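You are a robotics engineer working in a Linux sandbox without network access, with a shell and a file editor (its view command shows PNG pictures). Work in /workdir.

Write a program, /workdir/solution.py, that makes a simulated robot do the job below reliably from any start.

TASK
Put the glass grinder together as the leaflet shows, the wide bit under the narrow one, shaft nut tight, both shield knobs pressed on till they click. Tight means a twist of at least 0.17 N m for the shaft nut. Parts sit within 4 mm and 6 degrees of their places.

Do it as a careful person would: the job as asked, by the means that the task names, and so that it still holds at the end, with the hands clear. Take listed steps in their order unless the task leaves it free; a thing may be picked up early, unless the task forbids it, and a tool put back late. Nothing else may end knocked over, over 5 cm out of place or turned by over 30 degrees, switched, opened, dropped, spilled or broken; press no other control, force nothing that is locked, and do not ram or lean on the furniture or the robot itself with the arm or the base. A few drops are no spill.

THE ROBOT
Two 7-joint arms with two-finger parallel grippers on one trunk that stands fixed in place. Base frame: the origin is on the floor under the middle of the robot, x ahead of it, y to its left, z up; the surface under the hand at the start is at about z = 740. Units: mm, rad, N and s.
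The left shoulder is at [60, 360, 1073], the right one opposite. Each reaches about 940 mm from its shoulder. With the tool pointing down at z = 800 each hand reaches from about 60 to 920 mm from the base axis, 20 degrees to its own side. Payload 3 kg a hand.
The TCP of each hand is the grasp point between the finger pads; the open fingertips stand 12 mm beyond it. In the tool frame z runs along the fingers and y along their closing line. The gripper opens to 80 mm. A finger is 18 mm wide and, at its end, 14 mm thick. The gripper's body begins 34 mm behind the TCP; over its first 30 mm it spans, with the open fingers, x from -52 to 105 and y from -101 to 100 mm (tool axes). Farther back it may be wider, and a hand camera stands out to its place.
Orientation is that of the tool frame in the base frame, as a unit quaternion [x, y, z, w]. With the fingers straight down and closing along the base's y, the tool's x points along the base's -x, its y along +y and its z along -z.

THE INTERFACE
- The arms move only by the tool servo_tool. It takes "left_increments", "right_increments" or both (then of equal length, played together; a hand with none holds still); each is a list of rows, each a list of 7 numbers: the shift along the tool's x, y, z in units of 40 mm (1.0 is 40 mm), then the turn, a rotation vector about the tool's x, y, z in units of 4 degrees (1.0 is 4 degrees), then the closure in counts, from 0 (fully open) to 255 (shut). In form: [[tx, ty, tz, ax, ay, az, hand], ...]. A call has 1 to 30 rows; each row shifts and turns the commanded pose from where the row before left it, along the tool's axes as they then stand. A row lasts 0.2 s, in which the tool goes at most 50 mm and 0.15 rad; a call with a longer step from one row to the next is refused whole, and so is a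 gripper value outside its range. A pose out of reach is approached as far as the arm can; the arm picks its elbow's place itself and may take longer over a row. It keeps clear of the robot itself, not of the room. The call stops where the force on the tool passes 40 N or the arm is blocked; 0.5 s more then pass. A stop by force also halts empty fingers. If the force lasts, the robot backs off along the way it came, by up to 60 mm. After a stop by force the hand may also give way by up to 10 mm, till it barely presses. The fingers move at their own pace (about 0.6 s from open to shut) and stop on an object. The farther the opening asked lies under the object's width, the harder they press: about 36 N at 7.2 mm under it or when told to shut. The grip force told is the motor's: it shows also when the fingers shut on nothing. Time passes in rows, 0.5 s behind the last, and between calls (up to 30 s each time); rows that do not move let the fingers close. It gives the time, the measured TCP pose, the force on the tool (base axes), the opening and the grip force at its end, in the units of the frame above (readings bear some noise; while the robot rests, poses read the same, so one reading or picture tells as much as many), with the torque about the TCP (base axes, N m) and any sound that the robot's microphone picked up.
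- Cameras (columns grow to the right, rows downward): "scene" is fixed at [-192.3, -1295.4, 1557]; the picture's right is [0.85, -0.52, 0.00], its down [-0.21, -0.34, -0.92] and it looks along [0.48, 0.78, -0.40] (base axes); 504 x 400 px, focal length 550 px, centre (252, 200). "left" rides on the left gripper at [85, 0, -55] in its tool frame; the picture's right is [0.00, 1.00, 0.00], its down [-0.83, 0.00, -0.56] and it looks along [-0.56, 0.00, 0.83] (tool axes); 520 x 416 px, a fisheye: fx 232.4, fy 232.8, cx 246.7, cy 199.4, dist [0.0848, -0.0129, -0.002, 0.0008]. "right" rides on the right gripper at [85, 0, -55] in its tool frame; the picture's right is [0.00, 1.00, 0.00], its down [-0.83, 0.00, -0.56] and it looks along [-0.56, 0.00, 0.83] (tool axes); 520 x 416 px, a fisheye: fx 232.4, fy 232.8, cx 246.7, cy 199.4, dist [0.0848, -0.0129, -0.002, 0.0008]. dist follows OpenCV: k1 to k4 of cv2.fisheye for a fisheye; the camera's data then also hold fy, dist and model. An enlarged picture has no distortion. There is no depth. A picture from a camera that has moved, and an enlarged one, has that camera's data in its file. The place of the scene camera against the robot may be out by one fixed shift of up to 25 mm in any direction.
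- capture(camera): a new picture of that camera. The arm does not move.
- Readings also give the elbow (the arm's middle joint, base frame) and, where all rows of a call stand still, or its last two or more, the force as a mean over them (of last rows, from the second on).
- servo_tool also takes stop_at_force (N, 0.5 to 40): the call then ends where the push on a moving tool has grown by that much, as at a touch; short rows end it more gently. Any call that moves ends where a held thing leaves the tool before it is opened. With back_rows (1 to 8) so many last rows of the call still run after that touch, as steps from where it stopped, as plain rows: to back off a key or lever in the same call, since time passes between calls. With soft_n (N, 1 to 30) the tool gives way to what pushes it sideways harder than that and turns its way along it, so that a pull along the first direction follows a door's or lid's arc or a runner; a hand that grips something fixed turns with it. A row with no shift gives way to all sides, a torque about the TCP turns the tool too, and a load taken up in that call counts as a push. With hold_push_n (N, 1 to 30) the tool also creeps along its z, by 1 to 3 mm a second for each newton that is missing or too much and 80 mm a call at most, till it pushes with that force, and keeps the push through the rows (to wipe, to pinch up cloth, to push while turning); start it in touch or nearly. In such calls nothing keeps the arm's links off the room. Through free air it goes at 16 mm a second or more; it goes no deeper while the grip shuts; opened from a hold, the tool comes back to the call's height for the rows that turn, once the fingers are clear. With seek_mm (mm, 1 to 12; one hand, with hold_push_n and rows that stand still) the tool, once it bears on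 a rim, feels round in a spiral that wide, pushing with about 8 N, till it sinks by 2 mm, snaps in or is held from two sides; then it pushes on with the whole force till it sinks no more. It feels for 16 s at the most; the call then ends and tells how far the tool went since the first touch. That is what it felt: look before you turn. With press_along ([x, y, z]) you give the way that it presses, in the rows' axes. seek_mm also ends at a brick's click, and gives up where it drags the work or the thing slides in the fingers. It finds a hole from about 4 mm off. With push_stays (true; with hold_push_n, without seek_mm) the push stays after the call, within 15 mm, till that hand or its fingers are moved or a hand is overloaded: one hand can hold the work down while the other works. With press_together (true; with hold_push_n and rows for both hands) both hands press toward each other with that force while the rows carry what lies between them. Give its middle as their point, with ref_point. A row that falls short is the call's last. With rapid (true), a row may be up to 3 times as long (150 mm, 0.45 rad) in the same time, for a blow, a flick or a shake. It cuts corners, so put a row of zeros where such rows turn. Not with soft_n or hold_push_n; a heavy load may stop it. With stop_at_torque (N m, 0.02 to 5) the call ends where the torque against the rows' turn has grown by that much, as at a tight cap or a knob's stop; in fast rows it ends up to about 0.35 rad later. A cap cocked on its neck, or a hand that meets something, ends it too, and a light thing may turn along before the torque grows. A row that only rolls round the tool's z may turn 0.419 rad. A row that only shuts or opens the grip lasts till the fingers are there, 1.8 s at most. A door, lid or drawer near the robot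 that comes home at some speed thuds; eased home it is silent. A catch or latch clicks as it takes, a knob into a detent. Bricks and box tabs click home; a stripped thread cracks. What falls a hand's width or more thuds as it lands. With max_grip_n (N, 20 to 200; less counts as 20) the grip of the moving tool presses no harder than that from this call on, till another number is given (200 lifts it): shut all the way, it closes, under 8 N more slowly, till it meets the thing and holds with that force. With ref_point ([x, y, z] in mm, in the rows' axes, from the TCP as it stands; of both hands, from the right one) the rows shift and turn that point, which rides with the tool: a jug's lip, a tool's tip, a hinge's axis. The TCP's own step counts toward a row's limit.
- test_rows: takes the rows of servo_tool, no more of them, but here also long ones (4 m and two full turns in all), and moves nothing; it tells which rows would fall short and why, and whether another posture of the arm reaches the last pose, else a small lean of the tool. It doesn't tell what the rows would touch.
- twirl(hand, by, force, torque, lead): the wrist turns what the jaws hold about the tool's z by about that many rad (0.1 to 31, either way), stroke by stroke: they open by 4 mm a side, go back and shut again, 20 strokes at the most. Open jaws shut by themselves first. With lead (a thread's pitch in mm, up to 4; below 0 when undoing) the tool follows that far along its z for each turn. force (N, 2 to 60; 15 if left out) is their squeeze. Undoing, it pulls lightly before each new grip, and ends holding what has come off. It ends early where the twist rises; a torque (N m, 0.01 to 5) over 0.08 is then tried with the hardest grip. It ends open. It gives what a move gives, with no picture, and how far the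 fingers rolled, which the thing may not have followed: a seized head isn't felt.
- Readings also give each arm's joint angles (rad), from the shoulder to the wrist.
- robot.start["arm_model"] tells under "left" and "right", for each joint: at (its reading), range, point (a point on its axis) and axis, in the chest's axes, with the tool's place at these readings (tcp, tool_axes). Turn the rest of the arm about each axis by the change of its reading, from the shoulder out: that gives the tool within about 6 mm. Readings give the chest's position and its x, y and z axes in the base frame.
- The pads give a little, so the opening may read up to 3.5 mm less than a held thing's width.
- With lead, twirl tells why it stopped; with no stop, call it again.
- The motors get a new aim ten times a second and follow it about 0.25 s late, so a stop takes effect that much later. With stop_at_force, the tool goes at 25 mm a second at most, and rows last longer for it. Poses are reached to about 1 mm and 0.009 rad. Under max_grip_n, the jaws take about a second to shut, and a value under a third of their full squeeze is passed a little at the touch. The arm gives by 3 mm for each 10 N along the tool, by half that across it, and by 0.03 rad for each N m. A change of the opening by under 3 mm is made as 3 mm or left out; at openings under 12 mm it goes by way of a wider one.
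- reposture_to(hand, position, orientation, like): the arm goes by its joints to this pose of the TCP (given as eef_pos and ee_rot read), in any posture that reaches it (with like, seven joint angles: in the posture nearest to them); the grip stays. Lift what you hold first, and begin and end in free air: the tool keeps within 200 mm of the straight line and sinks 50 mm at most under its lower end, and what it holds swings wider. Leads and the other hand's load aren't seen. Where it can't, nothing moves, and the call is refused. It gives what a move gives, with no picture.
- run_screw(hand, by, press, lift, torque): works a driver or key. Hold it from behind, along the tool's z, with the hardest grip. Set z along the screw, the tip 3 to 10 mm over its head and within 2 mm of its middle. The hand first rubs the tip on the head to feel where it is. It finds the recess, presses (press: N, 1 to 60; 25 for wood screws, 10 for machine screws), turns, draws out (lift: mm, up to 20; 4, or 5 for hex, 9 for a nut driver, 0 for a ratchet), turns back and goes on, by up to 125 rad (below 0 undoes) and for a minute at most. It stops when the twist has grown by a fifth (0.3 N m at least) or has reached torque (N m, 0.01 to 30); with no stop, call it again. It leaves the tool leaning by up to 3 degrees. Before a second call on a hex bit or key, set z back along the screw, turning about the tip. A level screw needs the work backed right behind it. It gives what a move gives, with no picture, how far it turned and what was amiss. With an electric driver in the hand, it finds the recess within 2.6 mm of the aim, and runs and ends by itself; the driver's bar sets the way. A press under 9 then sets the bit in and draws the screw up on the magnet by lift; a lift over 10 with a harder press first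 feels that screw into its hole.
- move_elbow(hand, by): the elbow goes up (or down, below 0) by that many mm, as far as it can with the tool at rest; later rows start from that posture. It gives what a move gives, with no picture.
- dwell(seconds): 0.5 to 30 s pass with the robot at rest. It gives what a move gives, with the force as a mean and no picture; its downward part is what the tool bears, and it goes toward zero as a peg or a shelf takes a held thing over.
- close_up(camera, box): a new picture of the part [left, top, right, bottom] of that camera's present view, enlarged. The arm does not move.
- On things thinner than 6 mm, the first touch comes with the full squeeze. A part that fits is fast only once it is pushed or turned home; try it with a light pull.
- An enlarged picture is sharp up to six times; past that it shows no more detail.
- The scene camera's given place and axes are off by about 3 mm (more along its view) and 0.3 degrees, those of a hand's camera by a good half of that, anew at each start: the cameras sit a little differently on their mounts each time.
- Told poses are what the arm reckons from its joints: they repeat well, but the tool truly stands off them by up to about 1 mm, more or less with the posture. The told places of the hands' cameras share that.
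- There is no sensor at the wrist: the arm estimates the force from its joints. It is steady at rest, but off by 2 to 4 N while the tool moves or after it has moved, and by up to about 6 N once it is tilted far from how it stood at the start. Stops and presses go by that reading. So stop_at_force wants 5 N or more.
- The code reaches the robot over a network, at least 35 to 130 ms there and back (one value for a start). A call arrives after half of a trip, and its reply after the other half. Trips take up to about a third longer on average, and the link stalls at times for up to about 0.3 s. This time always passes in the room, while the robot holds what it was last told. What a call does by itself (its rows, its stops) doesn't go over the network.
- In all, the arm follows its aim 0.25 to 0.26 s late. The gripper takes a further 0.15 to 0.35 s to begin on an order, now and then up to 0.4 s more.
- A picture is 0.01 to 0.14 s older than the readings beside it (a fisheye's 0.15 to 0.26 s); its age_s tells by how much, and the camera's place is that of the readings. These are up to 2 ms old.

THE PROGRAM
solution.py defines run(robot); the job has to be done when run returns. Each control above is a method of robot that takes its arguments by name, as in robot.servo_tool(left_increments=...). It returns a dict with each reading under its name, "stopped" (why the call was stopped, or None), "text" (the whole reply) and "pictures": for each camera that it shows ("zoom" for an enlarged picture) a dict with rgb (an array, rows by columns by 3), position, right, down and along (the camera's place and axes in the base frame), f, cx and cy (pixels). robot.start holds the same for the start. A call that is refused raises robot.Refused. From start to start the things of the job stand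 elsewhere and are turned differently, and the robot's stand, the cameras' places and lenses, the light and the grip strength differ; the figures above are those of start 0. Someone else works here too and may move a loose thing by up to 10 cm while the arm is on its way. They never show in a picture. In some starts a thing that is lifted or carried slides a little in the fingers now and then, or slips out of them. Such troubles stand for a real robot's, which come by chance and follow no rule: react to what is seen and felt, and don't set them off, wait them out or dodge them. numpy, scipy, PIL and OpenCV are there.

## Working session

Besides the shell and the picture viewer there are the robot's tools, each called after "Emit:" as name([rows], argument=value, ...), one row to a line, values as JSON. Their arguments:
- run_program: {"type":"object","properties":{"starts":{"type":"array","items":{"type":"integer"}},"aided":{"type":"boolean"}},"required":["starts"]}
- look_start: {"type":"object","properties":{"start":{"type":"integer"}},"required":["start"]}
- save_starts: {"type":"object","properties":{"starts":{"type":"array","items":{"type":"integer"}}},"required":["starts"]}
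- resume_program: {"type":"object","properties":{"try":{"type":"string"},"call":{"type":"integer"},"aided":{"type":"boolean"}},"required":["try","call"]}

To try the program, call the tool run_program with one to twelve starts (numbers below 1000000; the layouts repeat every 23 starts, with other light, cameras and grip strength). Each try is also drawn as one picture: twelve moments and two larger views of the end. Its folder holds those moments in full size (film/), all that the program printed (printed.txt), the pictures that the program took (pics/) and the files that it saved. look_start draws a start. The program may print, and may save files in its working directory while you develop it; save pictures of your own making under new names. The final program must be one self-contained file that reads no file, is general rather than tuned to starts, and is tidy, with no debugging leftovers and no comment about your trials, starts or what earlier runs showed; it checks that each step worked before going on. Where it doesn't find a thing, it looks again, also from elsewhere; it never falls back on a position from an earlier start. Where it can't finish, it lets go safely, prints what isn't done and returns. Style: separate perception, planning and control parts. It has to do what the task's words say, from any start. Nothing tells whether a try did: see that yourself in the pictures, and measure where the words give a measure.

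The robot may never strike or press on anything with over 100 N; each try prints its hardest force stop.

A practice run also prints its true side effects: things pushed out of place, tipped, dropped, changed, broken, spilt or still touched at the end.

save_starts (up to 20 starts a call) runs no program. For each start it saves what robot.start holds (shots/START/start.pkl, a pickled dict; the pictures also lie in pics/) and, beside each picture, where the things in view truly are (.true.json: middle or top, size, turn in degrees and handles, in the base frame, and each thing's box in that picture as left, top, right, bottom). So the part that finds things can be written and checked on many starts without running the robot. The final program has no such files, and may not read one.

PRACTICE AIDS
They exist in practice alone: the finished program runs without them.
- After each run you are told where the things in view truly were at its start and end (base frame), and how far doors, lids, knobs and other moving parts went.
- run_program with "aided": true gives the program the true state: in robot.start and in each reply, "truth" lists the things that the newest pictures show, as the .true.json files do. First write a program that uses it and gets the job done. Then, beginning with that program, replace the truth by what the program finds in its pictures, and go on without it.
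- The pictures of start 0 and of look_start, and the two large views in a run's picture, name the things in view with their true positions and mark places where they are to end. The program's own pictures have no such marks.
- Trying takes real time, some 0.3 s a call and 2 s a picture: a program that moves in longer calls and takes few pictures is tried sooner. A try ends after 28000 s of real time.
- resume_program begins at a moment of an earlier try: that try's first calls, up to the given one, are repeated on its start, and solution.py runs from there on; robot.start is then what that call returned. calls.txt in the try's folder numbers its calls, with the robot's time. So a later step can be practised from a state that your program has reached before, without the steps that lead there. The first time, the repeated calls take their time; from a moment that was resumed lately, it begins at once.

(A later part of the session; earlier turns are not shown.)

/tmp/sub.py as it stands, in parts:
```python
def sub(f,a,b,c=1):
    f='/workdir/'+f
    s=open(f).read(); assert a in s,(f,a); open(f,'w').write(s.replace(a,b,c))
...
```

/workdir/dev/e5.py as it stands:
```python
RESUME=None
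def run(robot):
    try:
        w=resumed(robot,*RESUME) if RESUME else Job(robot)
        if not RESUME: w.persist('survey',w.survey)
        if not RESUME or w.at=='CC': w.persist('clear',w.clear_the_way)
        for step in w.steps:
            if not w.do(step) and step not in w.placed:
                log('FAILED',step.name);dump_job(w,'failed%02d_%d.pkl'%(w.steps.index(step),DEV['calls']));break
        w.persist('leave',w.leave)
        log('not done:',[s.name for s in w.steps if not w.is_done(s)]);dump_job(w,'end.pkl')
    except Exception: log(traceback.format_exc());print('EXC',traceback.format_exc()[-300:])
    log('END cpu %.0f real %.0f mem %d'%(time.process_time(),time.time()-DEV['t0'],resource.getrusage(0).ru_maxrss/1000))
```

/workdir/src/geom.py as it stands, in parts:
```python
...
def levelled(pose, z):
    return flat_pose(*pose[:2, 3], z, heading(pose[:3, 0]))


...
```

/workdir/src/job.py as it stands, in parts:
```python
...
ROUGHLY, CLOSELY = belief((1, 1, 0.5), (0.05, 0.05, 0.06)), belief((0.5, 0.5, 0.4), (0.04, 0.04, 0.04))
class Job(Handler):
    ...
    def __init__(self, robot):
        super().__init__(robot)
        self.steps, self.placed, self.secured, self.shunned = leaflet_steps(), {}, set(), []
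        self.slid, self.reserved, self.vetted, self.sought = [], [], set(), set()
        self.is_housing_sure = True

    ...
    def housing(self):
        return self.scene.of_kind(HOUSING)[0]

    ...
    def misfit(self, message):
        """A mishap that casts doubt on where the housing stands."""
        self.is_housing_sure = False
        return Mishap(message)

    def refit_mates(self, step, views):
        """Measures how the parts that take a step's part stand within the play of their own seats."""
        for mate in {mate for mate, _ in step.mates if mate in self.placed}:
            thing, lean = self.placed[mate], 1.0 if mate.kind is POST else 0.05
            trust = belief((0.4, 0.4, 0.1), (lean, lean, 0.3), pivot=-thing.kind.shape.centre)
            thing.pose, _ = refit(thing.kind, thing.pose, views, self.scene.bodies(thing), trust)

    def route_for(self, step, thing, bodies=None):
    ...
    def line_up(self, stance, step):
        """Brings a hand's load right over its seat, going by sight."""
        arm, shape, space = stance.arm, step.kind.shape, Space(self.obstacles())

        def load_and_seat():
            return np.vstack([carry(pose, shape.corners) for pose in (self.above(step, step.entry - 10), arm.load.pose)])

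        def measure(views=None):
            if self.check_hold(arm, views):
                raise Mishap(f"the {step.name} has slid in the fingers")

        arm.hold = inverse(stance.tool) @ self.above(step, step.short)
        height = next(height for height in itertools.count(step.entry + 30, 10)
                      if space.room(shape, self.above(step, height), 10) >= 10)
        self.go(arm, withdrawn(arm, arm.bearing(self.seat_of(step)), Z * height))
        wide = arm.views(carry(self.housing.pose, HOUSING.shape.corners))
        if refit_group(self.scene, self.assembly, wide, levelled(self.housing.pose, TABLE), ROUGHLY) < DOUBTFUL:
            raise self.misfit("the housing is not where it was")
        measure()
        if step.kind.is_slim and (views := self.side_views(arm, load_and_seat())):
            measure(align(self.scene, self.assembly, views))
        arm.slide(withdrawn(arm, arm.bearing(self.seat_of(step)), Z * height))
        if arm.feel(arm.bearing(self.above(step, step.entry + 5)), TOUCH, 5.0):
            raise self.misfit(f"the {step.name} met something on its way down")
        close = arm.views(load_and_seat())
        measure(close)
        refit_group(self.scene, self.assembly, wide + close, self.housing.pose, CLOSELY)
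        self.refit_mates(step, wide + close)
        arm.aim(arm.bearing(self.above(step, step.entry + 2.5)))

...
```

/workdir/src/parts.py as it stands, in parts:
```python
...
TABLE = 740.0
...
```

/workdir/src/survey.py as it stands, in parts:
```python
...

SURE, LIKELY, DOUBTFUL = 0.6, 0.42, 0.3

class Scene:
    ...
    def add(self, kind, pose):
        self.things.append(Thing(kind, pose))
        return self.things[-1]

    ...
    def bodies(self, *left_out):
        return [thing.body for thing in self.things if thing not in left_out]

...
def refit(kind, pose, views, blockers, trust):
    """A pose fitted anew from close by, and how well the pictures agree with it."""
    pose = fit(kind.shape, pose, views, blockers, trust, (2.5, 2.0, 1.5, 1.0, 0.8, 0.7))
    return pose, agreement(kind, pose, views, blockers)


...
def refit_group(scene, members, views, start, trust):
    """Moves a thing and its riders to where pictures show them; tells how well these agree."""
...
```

```bash
cd /workdir/dev; for s in 4 9 5; do echo == $s; grep -E "refit|=====" ../runs/039_start$s/log.txt | cut -c1-200 | sed 's/tr(yaw [^)]*)//; s/   */ /g' | grep -v "=====" ; done | head -70
```

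```text
== 4
[93 c392 t637] refit water tray [698.1 195.9 825.7] yaw -93.7 tilt 0.2 err [ 0.1 -0.1 0.7] d [-0.4 0.1 -0. -0. -0. 0.1] s 0.80 [89, 90, 92]
[101 c440 t706] refit water tray [697.7 195.7 826.2] yaw -93.7 tilt 0.1 err [-0.3 -0.3 1.2] d [ 0.1 -0. 0.4 -0. -0.1 -0. ] s 0.76 [97, 98, 100]
[129 c601 t1099] refit water tray [698. 196. 826.7] yaw -93.9 tilt 0.1 err [ 0. -0. 1.7] d [ 0.1 0.1 0.1 -0. -0. -0.1] s 0.64 [126, 128]
[138 c653 t1182] refit water tray [697.9 194.8 826.4] yaw -93.4 tilt 0.2 err [-0.1 -1.2 1.4] d [ 0. -0.6 -0. -0. 0. 0.4] s 0.22 [135, 137]
[149 c712 t1265] refit work grid [695.8 149.6 842.2] yaw -93.6 tilt 0.2 err [-0.2 -0.4 0.2] d [ 0.2 -0.3 0.2 0. 0. 0. ] s 0.68 [145, 148]
[149 c712 t1265] refit work grid [701.5 240.5 842.1] yaw 86.1 tilt 0.2 err [-0.5 -0.5 0.1] d [-0.2 0.1 -0.1 -0. 0. 0.1] s 0.45 [145, 148]
[155 c762 t1348] refit wide guard [ 598.9 7.8 1062.1] yaw 12.3 tilt 84.0 err [-0.1 0.8 1.1] d [ 0.4 -0. 0.3 0.1 0. -0.1] s 0.78 [154]
[170 c844 t1486] refit narrow guard [ 598.8 6.3 1057.4] yaw 32.9 tilt 83.1 err [ 0.8 0.3 -1.6] d [-0. -0. -0. -0. 0.2 0.2] s 0.75 [169]
[217 c1111 t1925] refit shield post [705.4 302.5 873.6] yaw -93.7 tilt 0.3 err [-0.6 0.5 -0.4] d [-0.1 0. 0. -0.1 0.1 -0. ] s 0.68 [212, 215, 216]
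[217 c1111 t1925] refit shield post [691.7 88.1 874. ] yaw -93.7 tilt 0.4 err [ 0.7 -0.9 0. ] d [ 0.3 0.1 0. -0.1 0.3 -0. ] s 0.12 [212, 215, 216]
[224 c1150 t1977] refit shield post [707.8 305.2 872.8] yaw -94.0 tilt 1.0 err [ 1.8 3.2 -1.2] d [ 1.1 0.1 0. -0.2 0.9 0. ] s 0.24 [221, 223]
== 9
[91 c395 t610] refit water tray [648.8 295.3 825.8] yaw -89.9 tilt 0.2 err [-1.2 0.3 0.8] d [-0. -0.2 0.2 0. -0. -0.2] s 0.65 [87, 88, 90]
[99 c432 t660] refit water tray [648.5 295.5 826.2] yaw -89.6 tilt 0.3 err [-0.5 0.5 1.2] d [-0.1 0.1 0.2 0. -0.1 0.1] s 0.65 [95, 96, 98]
[130 c606 t1050] refit water tray [648.6 295.7 825.9] yaw -89.4 tilt 0.2 err [-0.4 0.7 0.9] d [-0.2 0.2 0.1 -0. -0. 0.2] s 0.62 [125, 128, 129]
[141 c667 t1145] refit water tray [648.4 295.3 826.3] yaw -89.4 tilt 0.3 err [-0.6 0.3 1.3] d [ 0. -0.1 0. -0. 0. -0.1] s 0.60 [138, 140]
[149 c718 t1222] refit work grid [649.9 251.5 842.9] yaw -90.2 tilt 0.1 err [-0.1 0.5 0.9] d [ 0.3 0.9 0. -0. -0. -0.8] s 0.51 [145, 148]
[149 c718 t1222] refit work grid [648.2 341. 843.2] yaw 90.7 tilt 0.2 err [ 0.2 -0. 1.2] d [-0.3 0.2 0.3 0. 0. -0. ] s 0.58 [145, 148]
[205 c1020 t1675] refit shield post [648. 402.9 874. ] yaw -89.3 tilt 0.1 err [-0. 0.9 0. ] d [-0.2 -0. -0. 0. 0.2 -0. ] s 0.66 [200, 203, 204]
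[205 c1020 t1675] refit shield post [650.6 188.9 873.8] yaw -89.3 tilt 0.5 err [ 0.6 0.9 -0.2] d [-0.2 -0.2 0. 0.2 -0.2 -0. ] s 0.05 [200, 203, 204]
[212 c1063 t1735] refit shield post [647.8 402.2 873. ] yaw -89.4 tilt 0.1 err [-0.2 0.2 -1. ] d [ 0.1 0.1 -0. -0. -0.1 0. ] s 0.39 [209, 211]
== 5
[108 c499 t835] refit water tray [700.6 84. 824.8] yaw 87.6 tilt 0.2 err [ 0.6 0. -0.2] d [ 0.1 0.6 0.1 -0. -0. -0.1] s 0.80 [104, 105, 107]
[118 c545 t906] refit water tray [700.4 83.4 825.1] yaw 87.7 tilt 0.2 err [ 0.4 -0.6 0.1] d [ 0. -0.1 0.1 0. -0. -0. ] s 0.77 [114, 115, 117]
[165 c840 t1513] refit water tray [699.7 83.3 825.1] yaw 87.4 tilt 0.3 err [-0.3 -0.7 0.1] d [-0.4 0.1 0.1 -0. 0. -0.2] s 0.71 [160, 163, 164]
[172 c880 t1572] refit water tray [700. 83.4 825.8] yaw 87.4 tilt 0.3 err [-0. -0.6 0.8] d [ 0.3 -0.1 -0.1 -0. 0. 0.1] s 0.28 [169, 171]
[180 c923 t1637] refit work grid [702.3 128.4 842.9] yaw 87.5 tilt 0.3 err [ 0.3 -0.6 0.9] d [ 0. 0.3 0. -0. -0. 0.1] s 0.83 [176, 179]
[180 c923 t1637] refit work grid [697.6 38. 843.2] yaw -92.5 tilt 0.2 err [-0.4 -0. 1.2] d [-0.2 -0.4 0. 0. -0. 0.3] s 0.45 [176, 179]
[197 c1011 t1772] refit work grid [702.2 128.2 842.8] yaw 87.4 tilt 0.2 err [ 0.2 -0.8 0.8] d [-0.1 -0.1 -0. -0. -0. -0.1] s 0.80 [193, 196]
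[197 c1011 t1772] refit work grid [697.3 37.5 842.9] yaw -92.4 tilt 0.2 err [-0.7 -0.5 0.9] d [-0.2 -0.3 -0. 0. -0. 0.1] s 0.44 [193, 196]
[250 c1286 t2186] refit shield post [699.1 -25. 868.8] yaw 88.1 tilt 1.2 err [ 3.1 -1. -5.2] d [ 1. 0.2 0. -0.1 0.8 -0. ] s 0.15 [245, 248, 249]
[250 c1286 t2186] refit shield post [705.1 190.6 870.4] yaw 88.1 tilt 0.9 err [ 0.1 0.6 -3.6] d [-0.2 -0.5 -0. 0.8 0.3 0. ] s 0.15 [245, 248, 249]
```

```bash
cd /workdir/dev; cp sub.py /tmp/sub.py; cat sub.py; cat > /tmp/ed.py <<'E'
from sub import *
sub('job.py','''            thing.pose, _ = refit(thing.kind, thing.pose, views, self.scene.bodies(thing), trust)
''','''            pose, score = refit(thing.kind, thing.pose, views, self.scene.bodies(thing), trust)
            thing.pose = pose if score > DOUBTFUL else thing.pose
''')
sub('job.py','''        if refit_group(self.scene, self.assembly, wide, levelled(self.housing.pose, TABLE), ROUGHLY) < DOUBTFUL:
            raise self.misfit("the housing is not where it was")
''','''        score = refit_group(self.scene, self.assembly, wide, levelled(self.housing.pose, TABLE), ROUGHLY)
        if score < UNLIKELY and step not in self.doubted:
            self.doubted.add(step)
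            raise self.misfit("the housing is not where it was")
''')
sub('job.py','self.vetted, self.sought = [], [], set(), set()','self.vetted, self.sought, self.doubted = [], [], set(), set(), set()')
sub('survey.py','SURE, LIKELY, DOUBTFUL = 0.6, 0.42, 0.3','SURE, LIKELY, DOUBTFUL, UNLIKELY = 0.6, 0.42, 0.3, 0.25')
E
cd /tmp && python3 ed.py; cd /workdir/dev; ./mk.sh log.py e5.py; python3 und.py; nproc; free -m
```

```text
def sub(f,a,b,c=1):
    f='/workdir/'+f
    s=open(f).read(); assert a in s,(f,a); open(f,'w').write(s.replace(a,b,c))
def cut(f,a,b,new):
    "replace from the start of a up to the start of b (b=None: end)"
    f='/workdir/'+f
    s=open(f).read(); i=s.index(a); j=len(s) if b is None else s.index(b,i+1); open(f,'w').write(s[:i]+new+s[j:])
3097 /workdir/solution.py
unused globals ['_mi', 'rel']
unused methods []
unknown self attrs []
2
               total        used        free      shared  buff/cache   available
Mem:            3984         416        3369          13         463        3567
Swap:              0           0           0Traceback (most recent call last):
  File "/tmp/ed.py", line 2, in <module>
    sub('job.py','''            thing.pose, _ = refit(thing.kind, thing.pose, views, self.scene.bodies(thing), trust)
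    ~~~^^^^^^^^^^^^^^^^^^^^^^^^^^^^^^^^^^^^^^^^^^^^^^^^^^^^^^^^^^^^^^^^^^^^^^^^^^^^^^^^^^^^^^^^^^^^^^^^^^^^^^^^^^^^^^
    ''','''            pose, score = refit(thing.kind, thing.pose, views, self.scene.bodies(thing), trust)
    ^^^^^^^^^^^^^^^^^^^^^^^^^^^^^^^^^^^^^^^^^^^^^^^^^^^^^^^^^^^^^^^^^^^^^^^^^^^^^^^^^^^^^^^^^^^^^^^^^^^^^^
                thing.pose = pose if score > DOUBTFUL else thing.pose
                ^^^^^^^^^^^^^^^^^^^^^^^^^^^^^^^^^^^^^^^^^^^^^^^^^^^^^
    ''')
    ^^^^
  File "/tmp/sub.py", line 3, in sub
    s=open(f).read(); assert a in s,(f,a); open(f,'w').write(s.replace(a,b,c))
      ~~~~^^^
FileNotFoundError: [Errno 2] No such file or directory: '/workdir/job.py'
```

```bash
cd /tmp; sed -i "s#sub('job.py'#sub('src/job.py'#; s#sub('survey.py'#sub('src/survey.py'#" ed.py; python3 ed.py; cd /workdir/dev; ./mk.sh log.py e5.py; python3 und.py
```

```text
3100 /workdir/solution.py
unused globals ['_mi', 'rel']
unused methods []
unknown self attrs []
```

Emit:
run_program(starts=[4,9,0,17,6,16,2,18], aided=true)

```text
start 4: the program ran to its end; ended at 3903 s after 2203 calls; force stops 1, the hardest at 40 N; side effects: none; picture: runs/040_start4/film.png
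truly, at the start (base frame, mm): grinder housing middle [703.0, 196.0, 815.0], turned -94.0 degrees; water tray middle [537.0, 439.0, 755.0], turned 95.0 degrees; work grid middle [714.0, 426.0, 748.0], turned 15.0 degrees; work grid middle [887.0, 536.0, 748.0], turned 22.0 degrees; shaft seal middle [465.0, 71.0, 744.0], turned -35.0 degrees; wide grinding bit middle [765.0, -15.0, 752.0], turned -8.0 degrees; narrow grinding bit middle [665.0, -87.0, 764.0], turned -158.0 degrees; wick sponge middle [527.0, 115.0, 761.0], turned -41.0 degrees; filler block middle [471.0, -175.0, 752.0], turned 131.0 degrees; straight fence middle [682.0, -254.0, 752.0], turned 3.0 degrees; wide splash guard middle [841.0, -214.0, 794.0], turned 4.0 degrees; narrow splash guard middle [835.0, -124.0, 794.0], turned 4.0 degrees; shield post middle [686.0, -128.0, 818.0], turned -89.0 degrees; narrow splash guard middle [838.0, -169.0, 794.0], turned 4.0 degrees; shield post middle [687.0, -183.0, 818.0], turned -89.0 degrees; eye shield middle [558.0, 656.0, 750.0], turned -28.0 degrees
truly, at the end (base frame, mm): grinder housing middle [703.0, 196.0, 815.0], turned -94.0 degrees; water tray middle [698.0, 196.0, 825.0], turned 86.0 degrees; work grid middle [702.0, 241.0, 842.0], turned 85.0 degrees; work grid middle [694.0, 151.0, 842.0], turned -95.0 degrees; shaft seal middle [698.0, 196.0, 830.0], turned 28.0 degrees; wide grinding bit middle [698.0, 196.0, 846.0], turned -53.0 degrees; narrow grinding bit middle [699.0, 196.0, 868.0], turned -102.0 degrees; wick sponge middle [721.0, 194.0, 835.0], turned 86.0 degrees; filler block middle [675.0, 197.0, 826.0], turned 86.0 degrees; straight fence middle [646.0, 201.0, 843.0], turned 86.0 degrees; wide splash guard middle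 [790.0, 189.0, 852.0], turned 86.0 degrees; narrow splash guard middle [740.0, 88.0, 852.0], turned -4.0 degrees; shield post middle [706.0, 303.0, 874.0], turned -52.0 degrees; narrow splash guard middle [756.0, 300.0, 852.0], turned -4.0 degrees; shield post middle [721.0, -113.0, 759.0], turned -96.0 degrees; eye shield middle [558.0, 656.0, 750.0], turned -28.0 degrees
narrow bit: the narrow bit is not in the fingers
work grid: the work grid is not in the fingers
shield post: the shield post is not in the fingers
shield post: the shield post is nowhere to be seen
shield post: the shield post is nowhere to be seen
shield post: the shield post is nowhere to be seen
shield post: no hand can get at the shield post
shield post: no hand can get at the shield post
shield post: no hand can get at the shield post
shield post: no hand can get at the shield post
shield post: no hand can get at the shield post
shield post: no hand can get at the shield post
shield post: no hand can get at the shield post
shield post: no hand can get at the shield post
shield post: no hand can get at the shield post
shield post: no hand can get at the shield post

start 9: the program ran to its end; ended at 1777 s after 1070 calls; force stops 0; side effects: none; picture: runs/040_start9/film.png
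truly, at the start (base frame, mm): grinder housing middle [654.0, 295.0, 815.0], turned -90.0 degrees; water tray middle [544.0, 540.0, 755.0], turned -178.0 degrees; work grid middle [714.0, 560.0, 748.0], turned 14.0 degrees; work grid middle [892.0, 617.0, 748.0], turned -5.0 degrees; shaft seal middle [785.0, 248.0, 744.0], turned -106.0 degrees; wide grinding bit middle [533.0, -1.0, 766.0], turned -113.0 degrees; narrow grinding bit middle [796.0, 167.0, 750.0], turned -94.0 degrees; wick sponge middle [510.0, -141.0, 761.0], turned 31.0 degrees; filler block middle [518.0, 287.0, 752.0], turned 78.0 degrees; straight fence middle [498.0, 137.0, 760.0], turned -14.0 degrees; wide splash guard middle [848.0, -100.0, 794.0], turned 9.0 degrees; narrow splash guard middle [834.0, -11.0, 794.0], turned 9.0 degrees; shield post middle [636.0, 5.0, 818.0], turned -88.0 degrees; narrow splash guard middle [841.0, -55.0, 794.0], turned 9.0 degrees; shield post middle [638.0, -50.0, 818.0], turned -88.0 degrees; eye shield middle [673.0, 774.0, 750.0], turned 161.0 degrees
truly, at the end (base frame, mm): grinder housing middle [654.0, 295.0, 815.0], turned -90.0 degrees; water tray middle [648.0, 295.0, 825.0], turned 90.0 degrees; work grid middle [648.0, 341.0, 842.0], turned 90.0 degrees; work grid middle [649.0, 250.0, 842.0], turned -90.0 degrees; wide grinding bit middle [649.0, 295.0, 846.0], turned -150.0 degrees; narrow grinding bit middle [649.0, 295.0, 868.0], turned -103.0 degrees; wick sponge middle [671.0, 296.0, 835.0], turned 90.0 degrees; filler block middle [626.0, 295.0, 826.0], turned 90.0 degrees; straight fence middle [596.0, 296.0, 843.0], turned 90.0 degrees; wide splash guard middle [738.0, 297.0, 853.0], turned 90.0 degrees; narrow splash guard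 middle [698.0, 398.0, 852.0], turned -180.0 degrees; shield post middle [650.0, 188.0, 874.0], turned -86.0 degrees; narrow splash guard middle [699.0, 193.0, 852.0], turned 0.0 degrees; shield post middle [649.0, 402.0, 874.0], turned -44.0 degrees; eye shield middle [649.0, 296.0, 935.0], turned 91.0 degrees; shaft nut middle [649.0, 295.0, 884.0], turned -115.0 degrees

start 0: the program ran to its end; ended at 1988 s after 1188 calls; force stops 0; side effects: none; picture: runs/040_start0/film.png
truly, at the start (base frame, mm): grinder housing middle [665.0, 190.0, 815.0], turned -1.0 degrees; water tray middle [564.0, 450.0, 755.0], turned 41.0 degrees; work grid middle [765.0, 392.0, 748.0], turned 8.0 degrees; work grid middle [780.0, 605.0, 748.0], turned -29.0 degrees; shaft seal middle [400.0, 170.0, 744.0], turned -33.0 degrees; wide grinding bit middle [585.0, -269.0, 752.0], turned 155.0 degrees; narrow grinding bit middle [544.0, -246.0, 750.0], turned 91.0 degrees; wick sponge middle [805.0, -13.0, 761.0], turned -162.0 degrees; filler block middle [744.0, -119.0, 752.0], turned 79.0 degrees; straight fence middle [700.0, 13.0, 759.0], turned -161.0 degrees; wide splash guard middle [856.0, -191.0, 794.0], turned 3.0 degrees; narrow splash guard middle [850.0, -101.0, 794.0], turned 3.0 degrees; shield post middle [673.0, -129.0, 818.0], turned -91.0 degrees; narrow splash guard middle [853.0, -146.0, 794.0], turned 3.0 degrees; shield post middle [672.0, -184.0, 818.0], turned -91.0 degrees; eye shield middle [563.0, 656.0, 750.0], turned -177.0 degrees
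truly, at the end (base frame, mm): grinder housing middle [665.0, 190.0, 815.0], turned -1.0 degrees; water tray middle [665.0, 185.0, 825.0], turned -1.0 degrees; work grid middle [710.0, 184.0, 842.0], turned -1.0 degrees; work grid middle [620.0, 186.0, 842.0], turned 179.0 degrees; shaft seal middle [665.0, 185.0, 830.0], turned -23.0 degrees; wide grinding bit middle [665.0, 185.0, 846.0], turned 97.0 degrees; narrow grinding bit middle [665.0, 185.0, 868.0], turned 172.0 degrees; wick sponge middle [666.0, 208.0, 835.0], turned -1.0 degrees; filler block middle [665.0, 162.0, 826.0], turned -1.0 degrees; straight fence middle [665.0, 133.0, 843.0], turned 179.0 degrees; wide splash guard middle [665.0, 274.0, 852.0], turned -1.0 degrees; narrow splash guard middle [771.0, 233.0, 852.0], turned 89.0 degrees; shield post middle [557.0, 187.0, 874.0], turned -73.0 degrees; narrow splash guard middle [563.0, 237.0, 852.0], turned 89.0 degrees; shield post middle [772.0, 183.0, 874.0], turned -11.0 degrees; eye shield middle [664.0, 185.0, 935.0], turned 179.0 degrees

start 17: the program ran to its end; ended at 1388 s after 824 calls; force stops 0; side effects: none; picture: runs/040_start17/film.png
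truly, at the start (base frame, mm): grinder housing middle [679.0, 234.0, 815.0], turned 159.0 degrees; water tray middle [555.0, 496.0, 755.0], turned 173.0 degrees; work grid middle [762.0, 470.0, 748.0], turned -6.0 degrees; work grid middle [902.0, 635.0, 748.0], turned -176.0 degrees; shaft seal middle [625.0, -316.0, 744.0], turned 41.0 degrees; wide grinding bit middle [486.0, -201.0, 752.0], turned -168.0 degrees; narrow grinding bit middle [624.0, -229.0, 750.0], turned -26.0 degrees; wick sponge middle [737.0, 27.0, 761.0], turned -9.0 degrees; filler block middle [531.0, 11.0, 766.0], turned 37.0 degrees; straight fence middle [492.0, 138.0, 752.0], turned 72.0 degrees; wide splash guard middle [842.0, -196.0, 794.0], turned -14.0 degrees; narrow splash guard middle [863.0, -108.0, 794.0], turned -14.0 degrees; shield post middle [675.0, -130.0, 818.0], turned -90.0 degrees; narrow splash guard middle [852.0, -152.0, 794.0], turned -14.0 degrees; shield post middle [675.0, -185.0, 818.0], turned -90.0 degrees; eye shield middle [606.0, 648.0, 750.0], turned -174.0 degrees
truly, at the end (base frame, mm): grinder housing middle [679.0, 234.0, 815.0], turned 159.0 degrees; water tray middle [681.0, 238.0, 825.0], turned 159.0 degrees; work grid middle [723.0, 222.0, 842.0], turned -21.0 degrees; work grid middle [639.0, 255.0, 842.0], turned 159.0 degrees; shaft seal middle [681.0, 239.0, 830.0], turned -164.0 degrees; wide grinding bit middle [681.0, 239.0, 846.0], turned -90.0 degrees; narrow grinding bit middle [681.0, 239.0, 868.0], turned -85.0 degrees; wick sponge middle [672.0, 218.0, 835.0], turned 159.0 degrees; filler block middle [689.0, 260.0, 826.0], turned 159.0 degrees; straight fence middle [699.0, 287.0, 843.0], turned 158.0 degrees; wide splash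 guard middle [648.0, 153.0, 852.0], turned -21.0 degrees; narrow splash guard middle [566.0, 231.0, 853.0], turned 69.0 degrees; shield post middle [675.0, -130.0, 818.0], turned -90.0 degrees; narrow splash guard middle [763.0, 153.0, 852.0], turned 69.0 degrees; shield post middle [675.0, -185.0, 818.0], turned -90.0 degrees; eye shield middle [606.0, 648.0, 750.0], turned -174.0 degrees
shield post: the right arm finds no way
shield post: the right arm finds no way
shield post: the right arm finds no way
shield post: the right arm finds no way
shield post: the right arm finds no way
shield post: the right arm finds no way
shield post: the right arm finds no way
shield post: the right arm finds no way
shield post: the right arm finds no way
shield post: the right arm finds no way
shield post: the right arm finds no way
shield post: the right arm finds no way
shield post: the right arm finds no way
shield post: the right arm finds no way
leave: the right arm finds no way
leave: the right arm finds no way
leave: the right arm finds no way
leave: the right arm finds no way
leave: the right arm finds no way
leave: the right arm finds no way
leave: the right arm finds no way
leave: the right arm finds no way
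leave: the right arm finds no way
leave: the right arm finds no way
leave: the right arm finds no way
leave: the right arm finds no way
leave: the right arm finds no way
leave: the right arm finds no way

start 6: the program ran to its end; ended at 2137 s after 1245 calls; force stops 0; side effects: none; picture: runs/040_start6/film.png
truly, at the start (base frame, mm): grinder housing middle [538.0, 176.0, 815.0], turned -172.0 degrees; water tray middle [538.0, 458.0, 755.0], turned -73.0 degrees; work grid middle [720.0, 506.0, 748.0], turned -16.0 degrees; work grid middle [920.0, 519.0, 748.0], turned -67.0 degrees; shaft seal middle [638.0, -16.0, 758.0], turned -125.0 degrees; wide grinding bit middle [480.0, 14.0, 752.0], turned -123.0 degrees; narrow grinding bit middle [692.0, -88.0, 764.0], turned -85.0 degrees; wick sponge middle [503.0, -43.0, 761.0], turned -24.0 degrees; filler block middle [867.0, -238.0, 752.0], turned 9.0 degrees; straight fence middle [539.0, -228.0, 746.0], turned 116.0 degrees; wide splash guard middle [842.0, -184.0, 794.0], turned 0.0 degrees; narrow splash guard middle [843.0, -94.0, 794.0], turned 0.0 degrees; shield post middle [682.0, -122.0, 818.0], turned -89.0 degrees; narrow splash guard middle [843.0, -139.0, 794.0], turned 0.0 degrees; shield post middle [683.0, -177.0, 818.0], turned -89.0 degrees; eye shield middle [621.0, 683.0, 750.0], turned 169.0 degrees
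truly, at the end (base frame, mm): grinder housing middle [537.0, 177.0, 815.0], turned -172.0 degrees; water tray middle [537.0, 181.0, 825.0], turned 8.0 degrees; work grid middle [581.0, 188.0, 842.0], turned 8.0 degrees; work grid middle [492.0, 174.0, 842.0], turned -172.0 degrees; shaft seal middle [537.0, 182.0, 830.0], turned -26.0 degrees; wide grinding bit middle [536.0, 182.0, 846.0], turned 44.0 degrees; narrow grinding bit middle [536.0, 182.0, 868.0], turned -61.0 degrees; wick sponge middle [540.0, 158.0, 835.0], turned 8.0 degrees; straight fence middle [529.0, 232.0, 843.0], turned -171.0 degrees; wide splash guard middle [550.0, 90.0, 852.0], turned 8.0 degrees; narrow splash guard middle [442.0, 118.0, 852.0], turned -82.0 degrees; shield post middle [642.0, 197.0, 874.0], turned 82.0 degrees; narrow splash guard middle [650.0, 148.0, 852.0], turned 98.0 degrees; shield post middle [430.0, 166.0, 874.0], turned -50.0 degrees; eye shield middle [536.0, 182.0, 935.0], turned 8.0 degrees; shaft nut middle [536.0, 181.0, 884.0], turned 136.0 degrees
fence: the fingers met something on their way to the fence
fence: the fence is not where it was
fence: the fence is not in the fingers
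eye shield: the eye shield is not where it was

start 16: the program ran to its end; ended at 2062 s after 1197 calls; force stops 2, the hardest at 40 N; side effects: none; picture: runs/040_start16/film.png
truly, at the start (base frame, mm): grinder housing middle [622.0, 182.0, 815.0], turned -89.0 degrees; water tray middle [503.0, 450.0, 755.0], turned -136.0 degrees; work grid middle [735.0, 459.0, 748.0], turned -156.0 degrees; work grid middle [902.0, 557.0, 748.0], turned 36.0 degrees; shaft seal middle [781.0, -267.0, 744.0], turned -63.0 degrees; wide grinding bit middle [495.0, -218.0, 752.0], turned -22.0 degrees; narrow grinding bit middle [735.0, 34.0, 750.0], turned 78.0 degrees; wick sponge middle [495.0, 139.0, 761.0], turned -45.0 degrees; filler block middle [901.0, -148.0, 752.0], turned 81.0 degrees; straight fence middle [649.0, -283.0, 752.0], turned 109.0 degrees; wide splash guard middle [815.0, -183.0, 794.0], turned 0.0 degrees; narrow splash guard middle [815.0, -93.0, 794.0], turned 0.0 degrees; shield post middle [659.0, -128.0, 818.0], turned -89.0 degrees; narrow splash guard middle [815.0, -138.0, 794.0], turned 0.0 degrees; shield post middle [661.0, -183.0, 818.0], turned -89.0 degrees; eye shield middle [643.0, 696.0, 750.0], turned -160.0 degrees
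truly, at the end (base frame, mm): grinder housing middle [622.0, 182.0, 815.0], turned -89.0 degrees; water tray middle [616.0, 183.0, 825.0], turned 91.0 degrees; work grid middle [615.0, 228.0, 842.0], turned 91.0 degrees; work grid middle [616.0, 138.0, 842.0], turned -90.0 degrees; shaft seal middle [617.0, 182.0, 830.0], turned 21.0 degrees; wide grinding bit middle [617.0, 182.0, 846.0], turned 157.0 degrees; narrow grinding bit middle [617.0, 182.0, 868.0], turned 95.0 degrees; wick sponge middle [638.0, 183.0, 835.0], turned 91.0 degrees; filler block middle [593.0, 183.0, 826.0], turned -89.0 degrees; straight fence middle [564.0, 183.0, 843.0], turned 90.0 degrees; wide splash guard middle [704.0, 183.0, 852.0], turned 91.0 degrees; narrow splash guard middle [666.0, 286.0, 852.0], turned 1.0 degrees; shield post middle [615.0, 289.0, 874.0], turned -41.0 degrees; narrow splash guard middle [668.0, 79.0, 853.0], turned 1.0 degrees; shield post middle [618.0, 75.0, 874.0], turned -71.0 degrees; eye shield middle [617.0, 183.0, 935.0], turned 91.0 degrees
eye shield: the housing is not where it was

start 2: the program ran to its end; ended at 2147 s after 1242 calls; force stops 0; side effects: none; picture: runs/040_start2/film.png
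truly, at the start (base frame, mm): grinder housing middle [649.0, 250.0, 815.0], turned -91.0 degrees; water tray middle [533.0, 495.0, 755.0], turned -26.0 degrees; work grid middle [717.0, 532.0, 748.0], turned 6.0 degrees; work grid middle [897.0, 616.0, 748.0], turned 120.0 degrees; shaft seal middle [800.0, 170.0, 744.0], turned -42.0 degrees; wide grinding bit middle [486.0, 219.0, 752.0], turned 160.0 degrees; narrow grinding bit middle [591.0, 96.0, 748.0], turned 4.0 degrees; wick sponge middle [486.0, -147.0, 761.0], turned 61.0 degrees; filler block middle [729.0, -166.0, 752.0], turned -36.0 degrees; straight fence middle [733.0, -209.0, 752.0], turned 179.0 degrees; wide splash guard middle [897.0, -128.0, 794.0], turned -4.0 degrees; narrow splash guard middle [903.0, -38.0, 794.0], turned -4.0 degrees; shield post middle [675.0, -80.0, 818.0], turned -90.0 degrees; narrow splash guard middle [900.0, -83.0, 794.0], turned -4.0 degrees; shield post middle [675.0, -135.0, 818.0], turned -90.0 degrees; eye shield middle [659.0, 722.0, 750.0], turned -29.0 degrees
truly, at the end (base frame, mm): grinder housing middle [618.0, 255.0, 815.0], turned -88.0 degrees; water tray middle [612.0, 255.0, 825.0], turned 92.0 degrees; work grid middle [610.0, 301.0, 842.0], turned 92.0 degrees; work grid middle [613.0, 210.0, 842.0], turned -88.0 degrees; wide grinding bit middle [613.0, 255.0, 846.0], turned 168.0 degrees; narrow grinding bit middle [613.0, 255.0, 868.0], turned 159.0 degrees; wick sponge middle [634.0, 256.0, 835.0], turned 92.0 degrees; filler block middle [589.0, 254.0, 826.0], turned -88.0 degrees; straight fence middle [559.0, 254.0, 843.0], turned 92.0 degrees; wide splash guard middle [703.0, 258.0, 852.0], turned 92.0 degrees; narrow splash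 guard middle [665.0, 153.0, 853.0], turned -178.0 degrees; shield post middle [609.0, 362.0, 874.0], turned -55.0 degrees; narrow splash guard middle [660.0, 364.0, 852.0], turned 2.0 degrees; shield post middle [616.0, 148.0, 874.0], turned -28.0 degrees; eye shield middle [613.0, 255.0, 935.0], turned -88.0 degrees; shaft nut middle [613.0, 255.0, 884.0], turned -83.0 degrees
clear: no hand can move the shaft seal
filler block: the filler block has slid in the fingers
filler block: the filler block has slid in the fingers
narrow guard: the narrow guard has slid in the fingers

start 18: the simulator could not run this start; take another
```

```bash
cd /workdir/runs; for s in 4 9 0 17 6 16 2 18; do echo == $s; tail -n 2 040_start$s/log.txt | cut -c1-200; cat 040_start$s/printed.txt 2>/dev/null | tail -n 1; done; ls 040_start18 | head -5; dmesg 2>/dev/null | tail -3; df -h /workdir | tail -1
```

```text
== 4
[523 c2203 t3903] not done: ['shield post', 'eye shield', 'shield knob', 'shield knob']
[523 c2203 t3903] END cpu 319 real 3356 mem 237
shield post: no hand can get at the shield post
== 9
[213 c1070 t1776] not done: []
[213 c1070 t1776] END cpu 104 real 1895 mem 237
== 0
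[226 c1188 t1988] not done: []
[226 c1188 t1988] END cpu 132 real 2087 mem 233
== 17
[171 c824 t1388] not done: ['shield post', 'shield post', 'eye shield', 'shield knob', 'shield knob']
[171 c824 t1388] END cpu 101 real 1514 mem 220
leave: the right arm finds no way
== 6
[239 c1245 t2137] not done: []
[239 c1245 t2137] END cpu 134 real 2232 mem 244
eye shield: the eye shield is not where it was
== 16
[233 c1197 t2062] not done: []
[233 c1197 t2062] END cpu 118 real 2132 mem 238
eye shield: the housing is not where it was
== 2
[244 c1242 t2147] not done: []
[244 c1242 t2147] END cpu 146 real 2221 mem 259
narrow guard: the narrow guard has slid in the fingers
== 18
[145 c690 t1262] MISHAP no hand can get at the fence
[145 c690 t1262] FAILED fence
fence: no hand can get at the fence
failed09_690.pkl
log.txt
pics
printed.txt
scene.pkl
/dev/vda        252G   11G   71G  14% /
```

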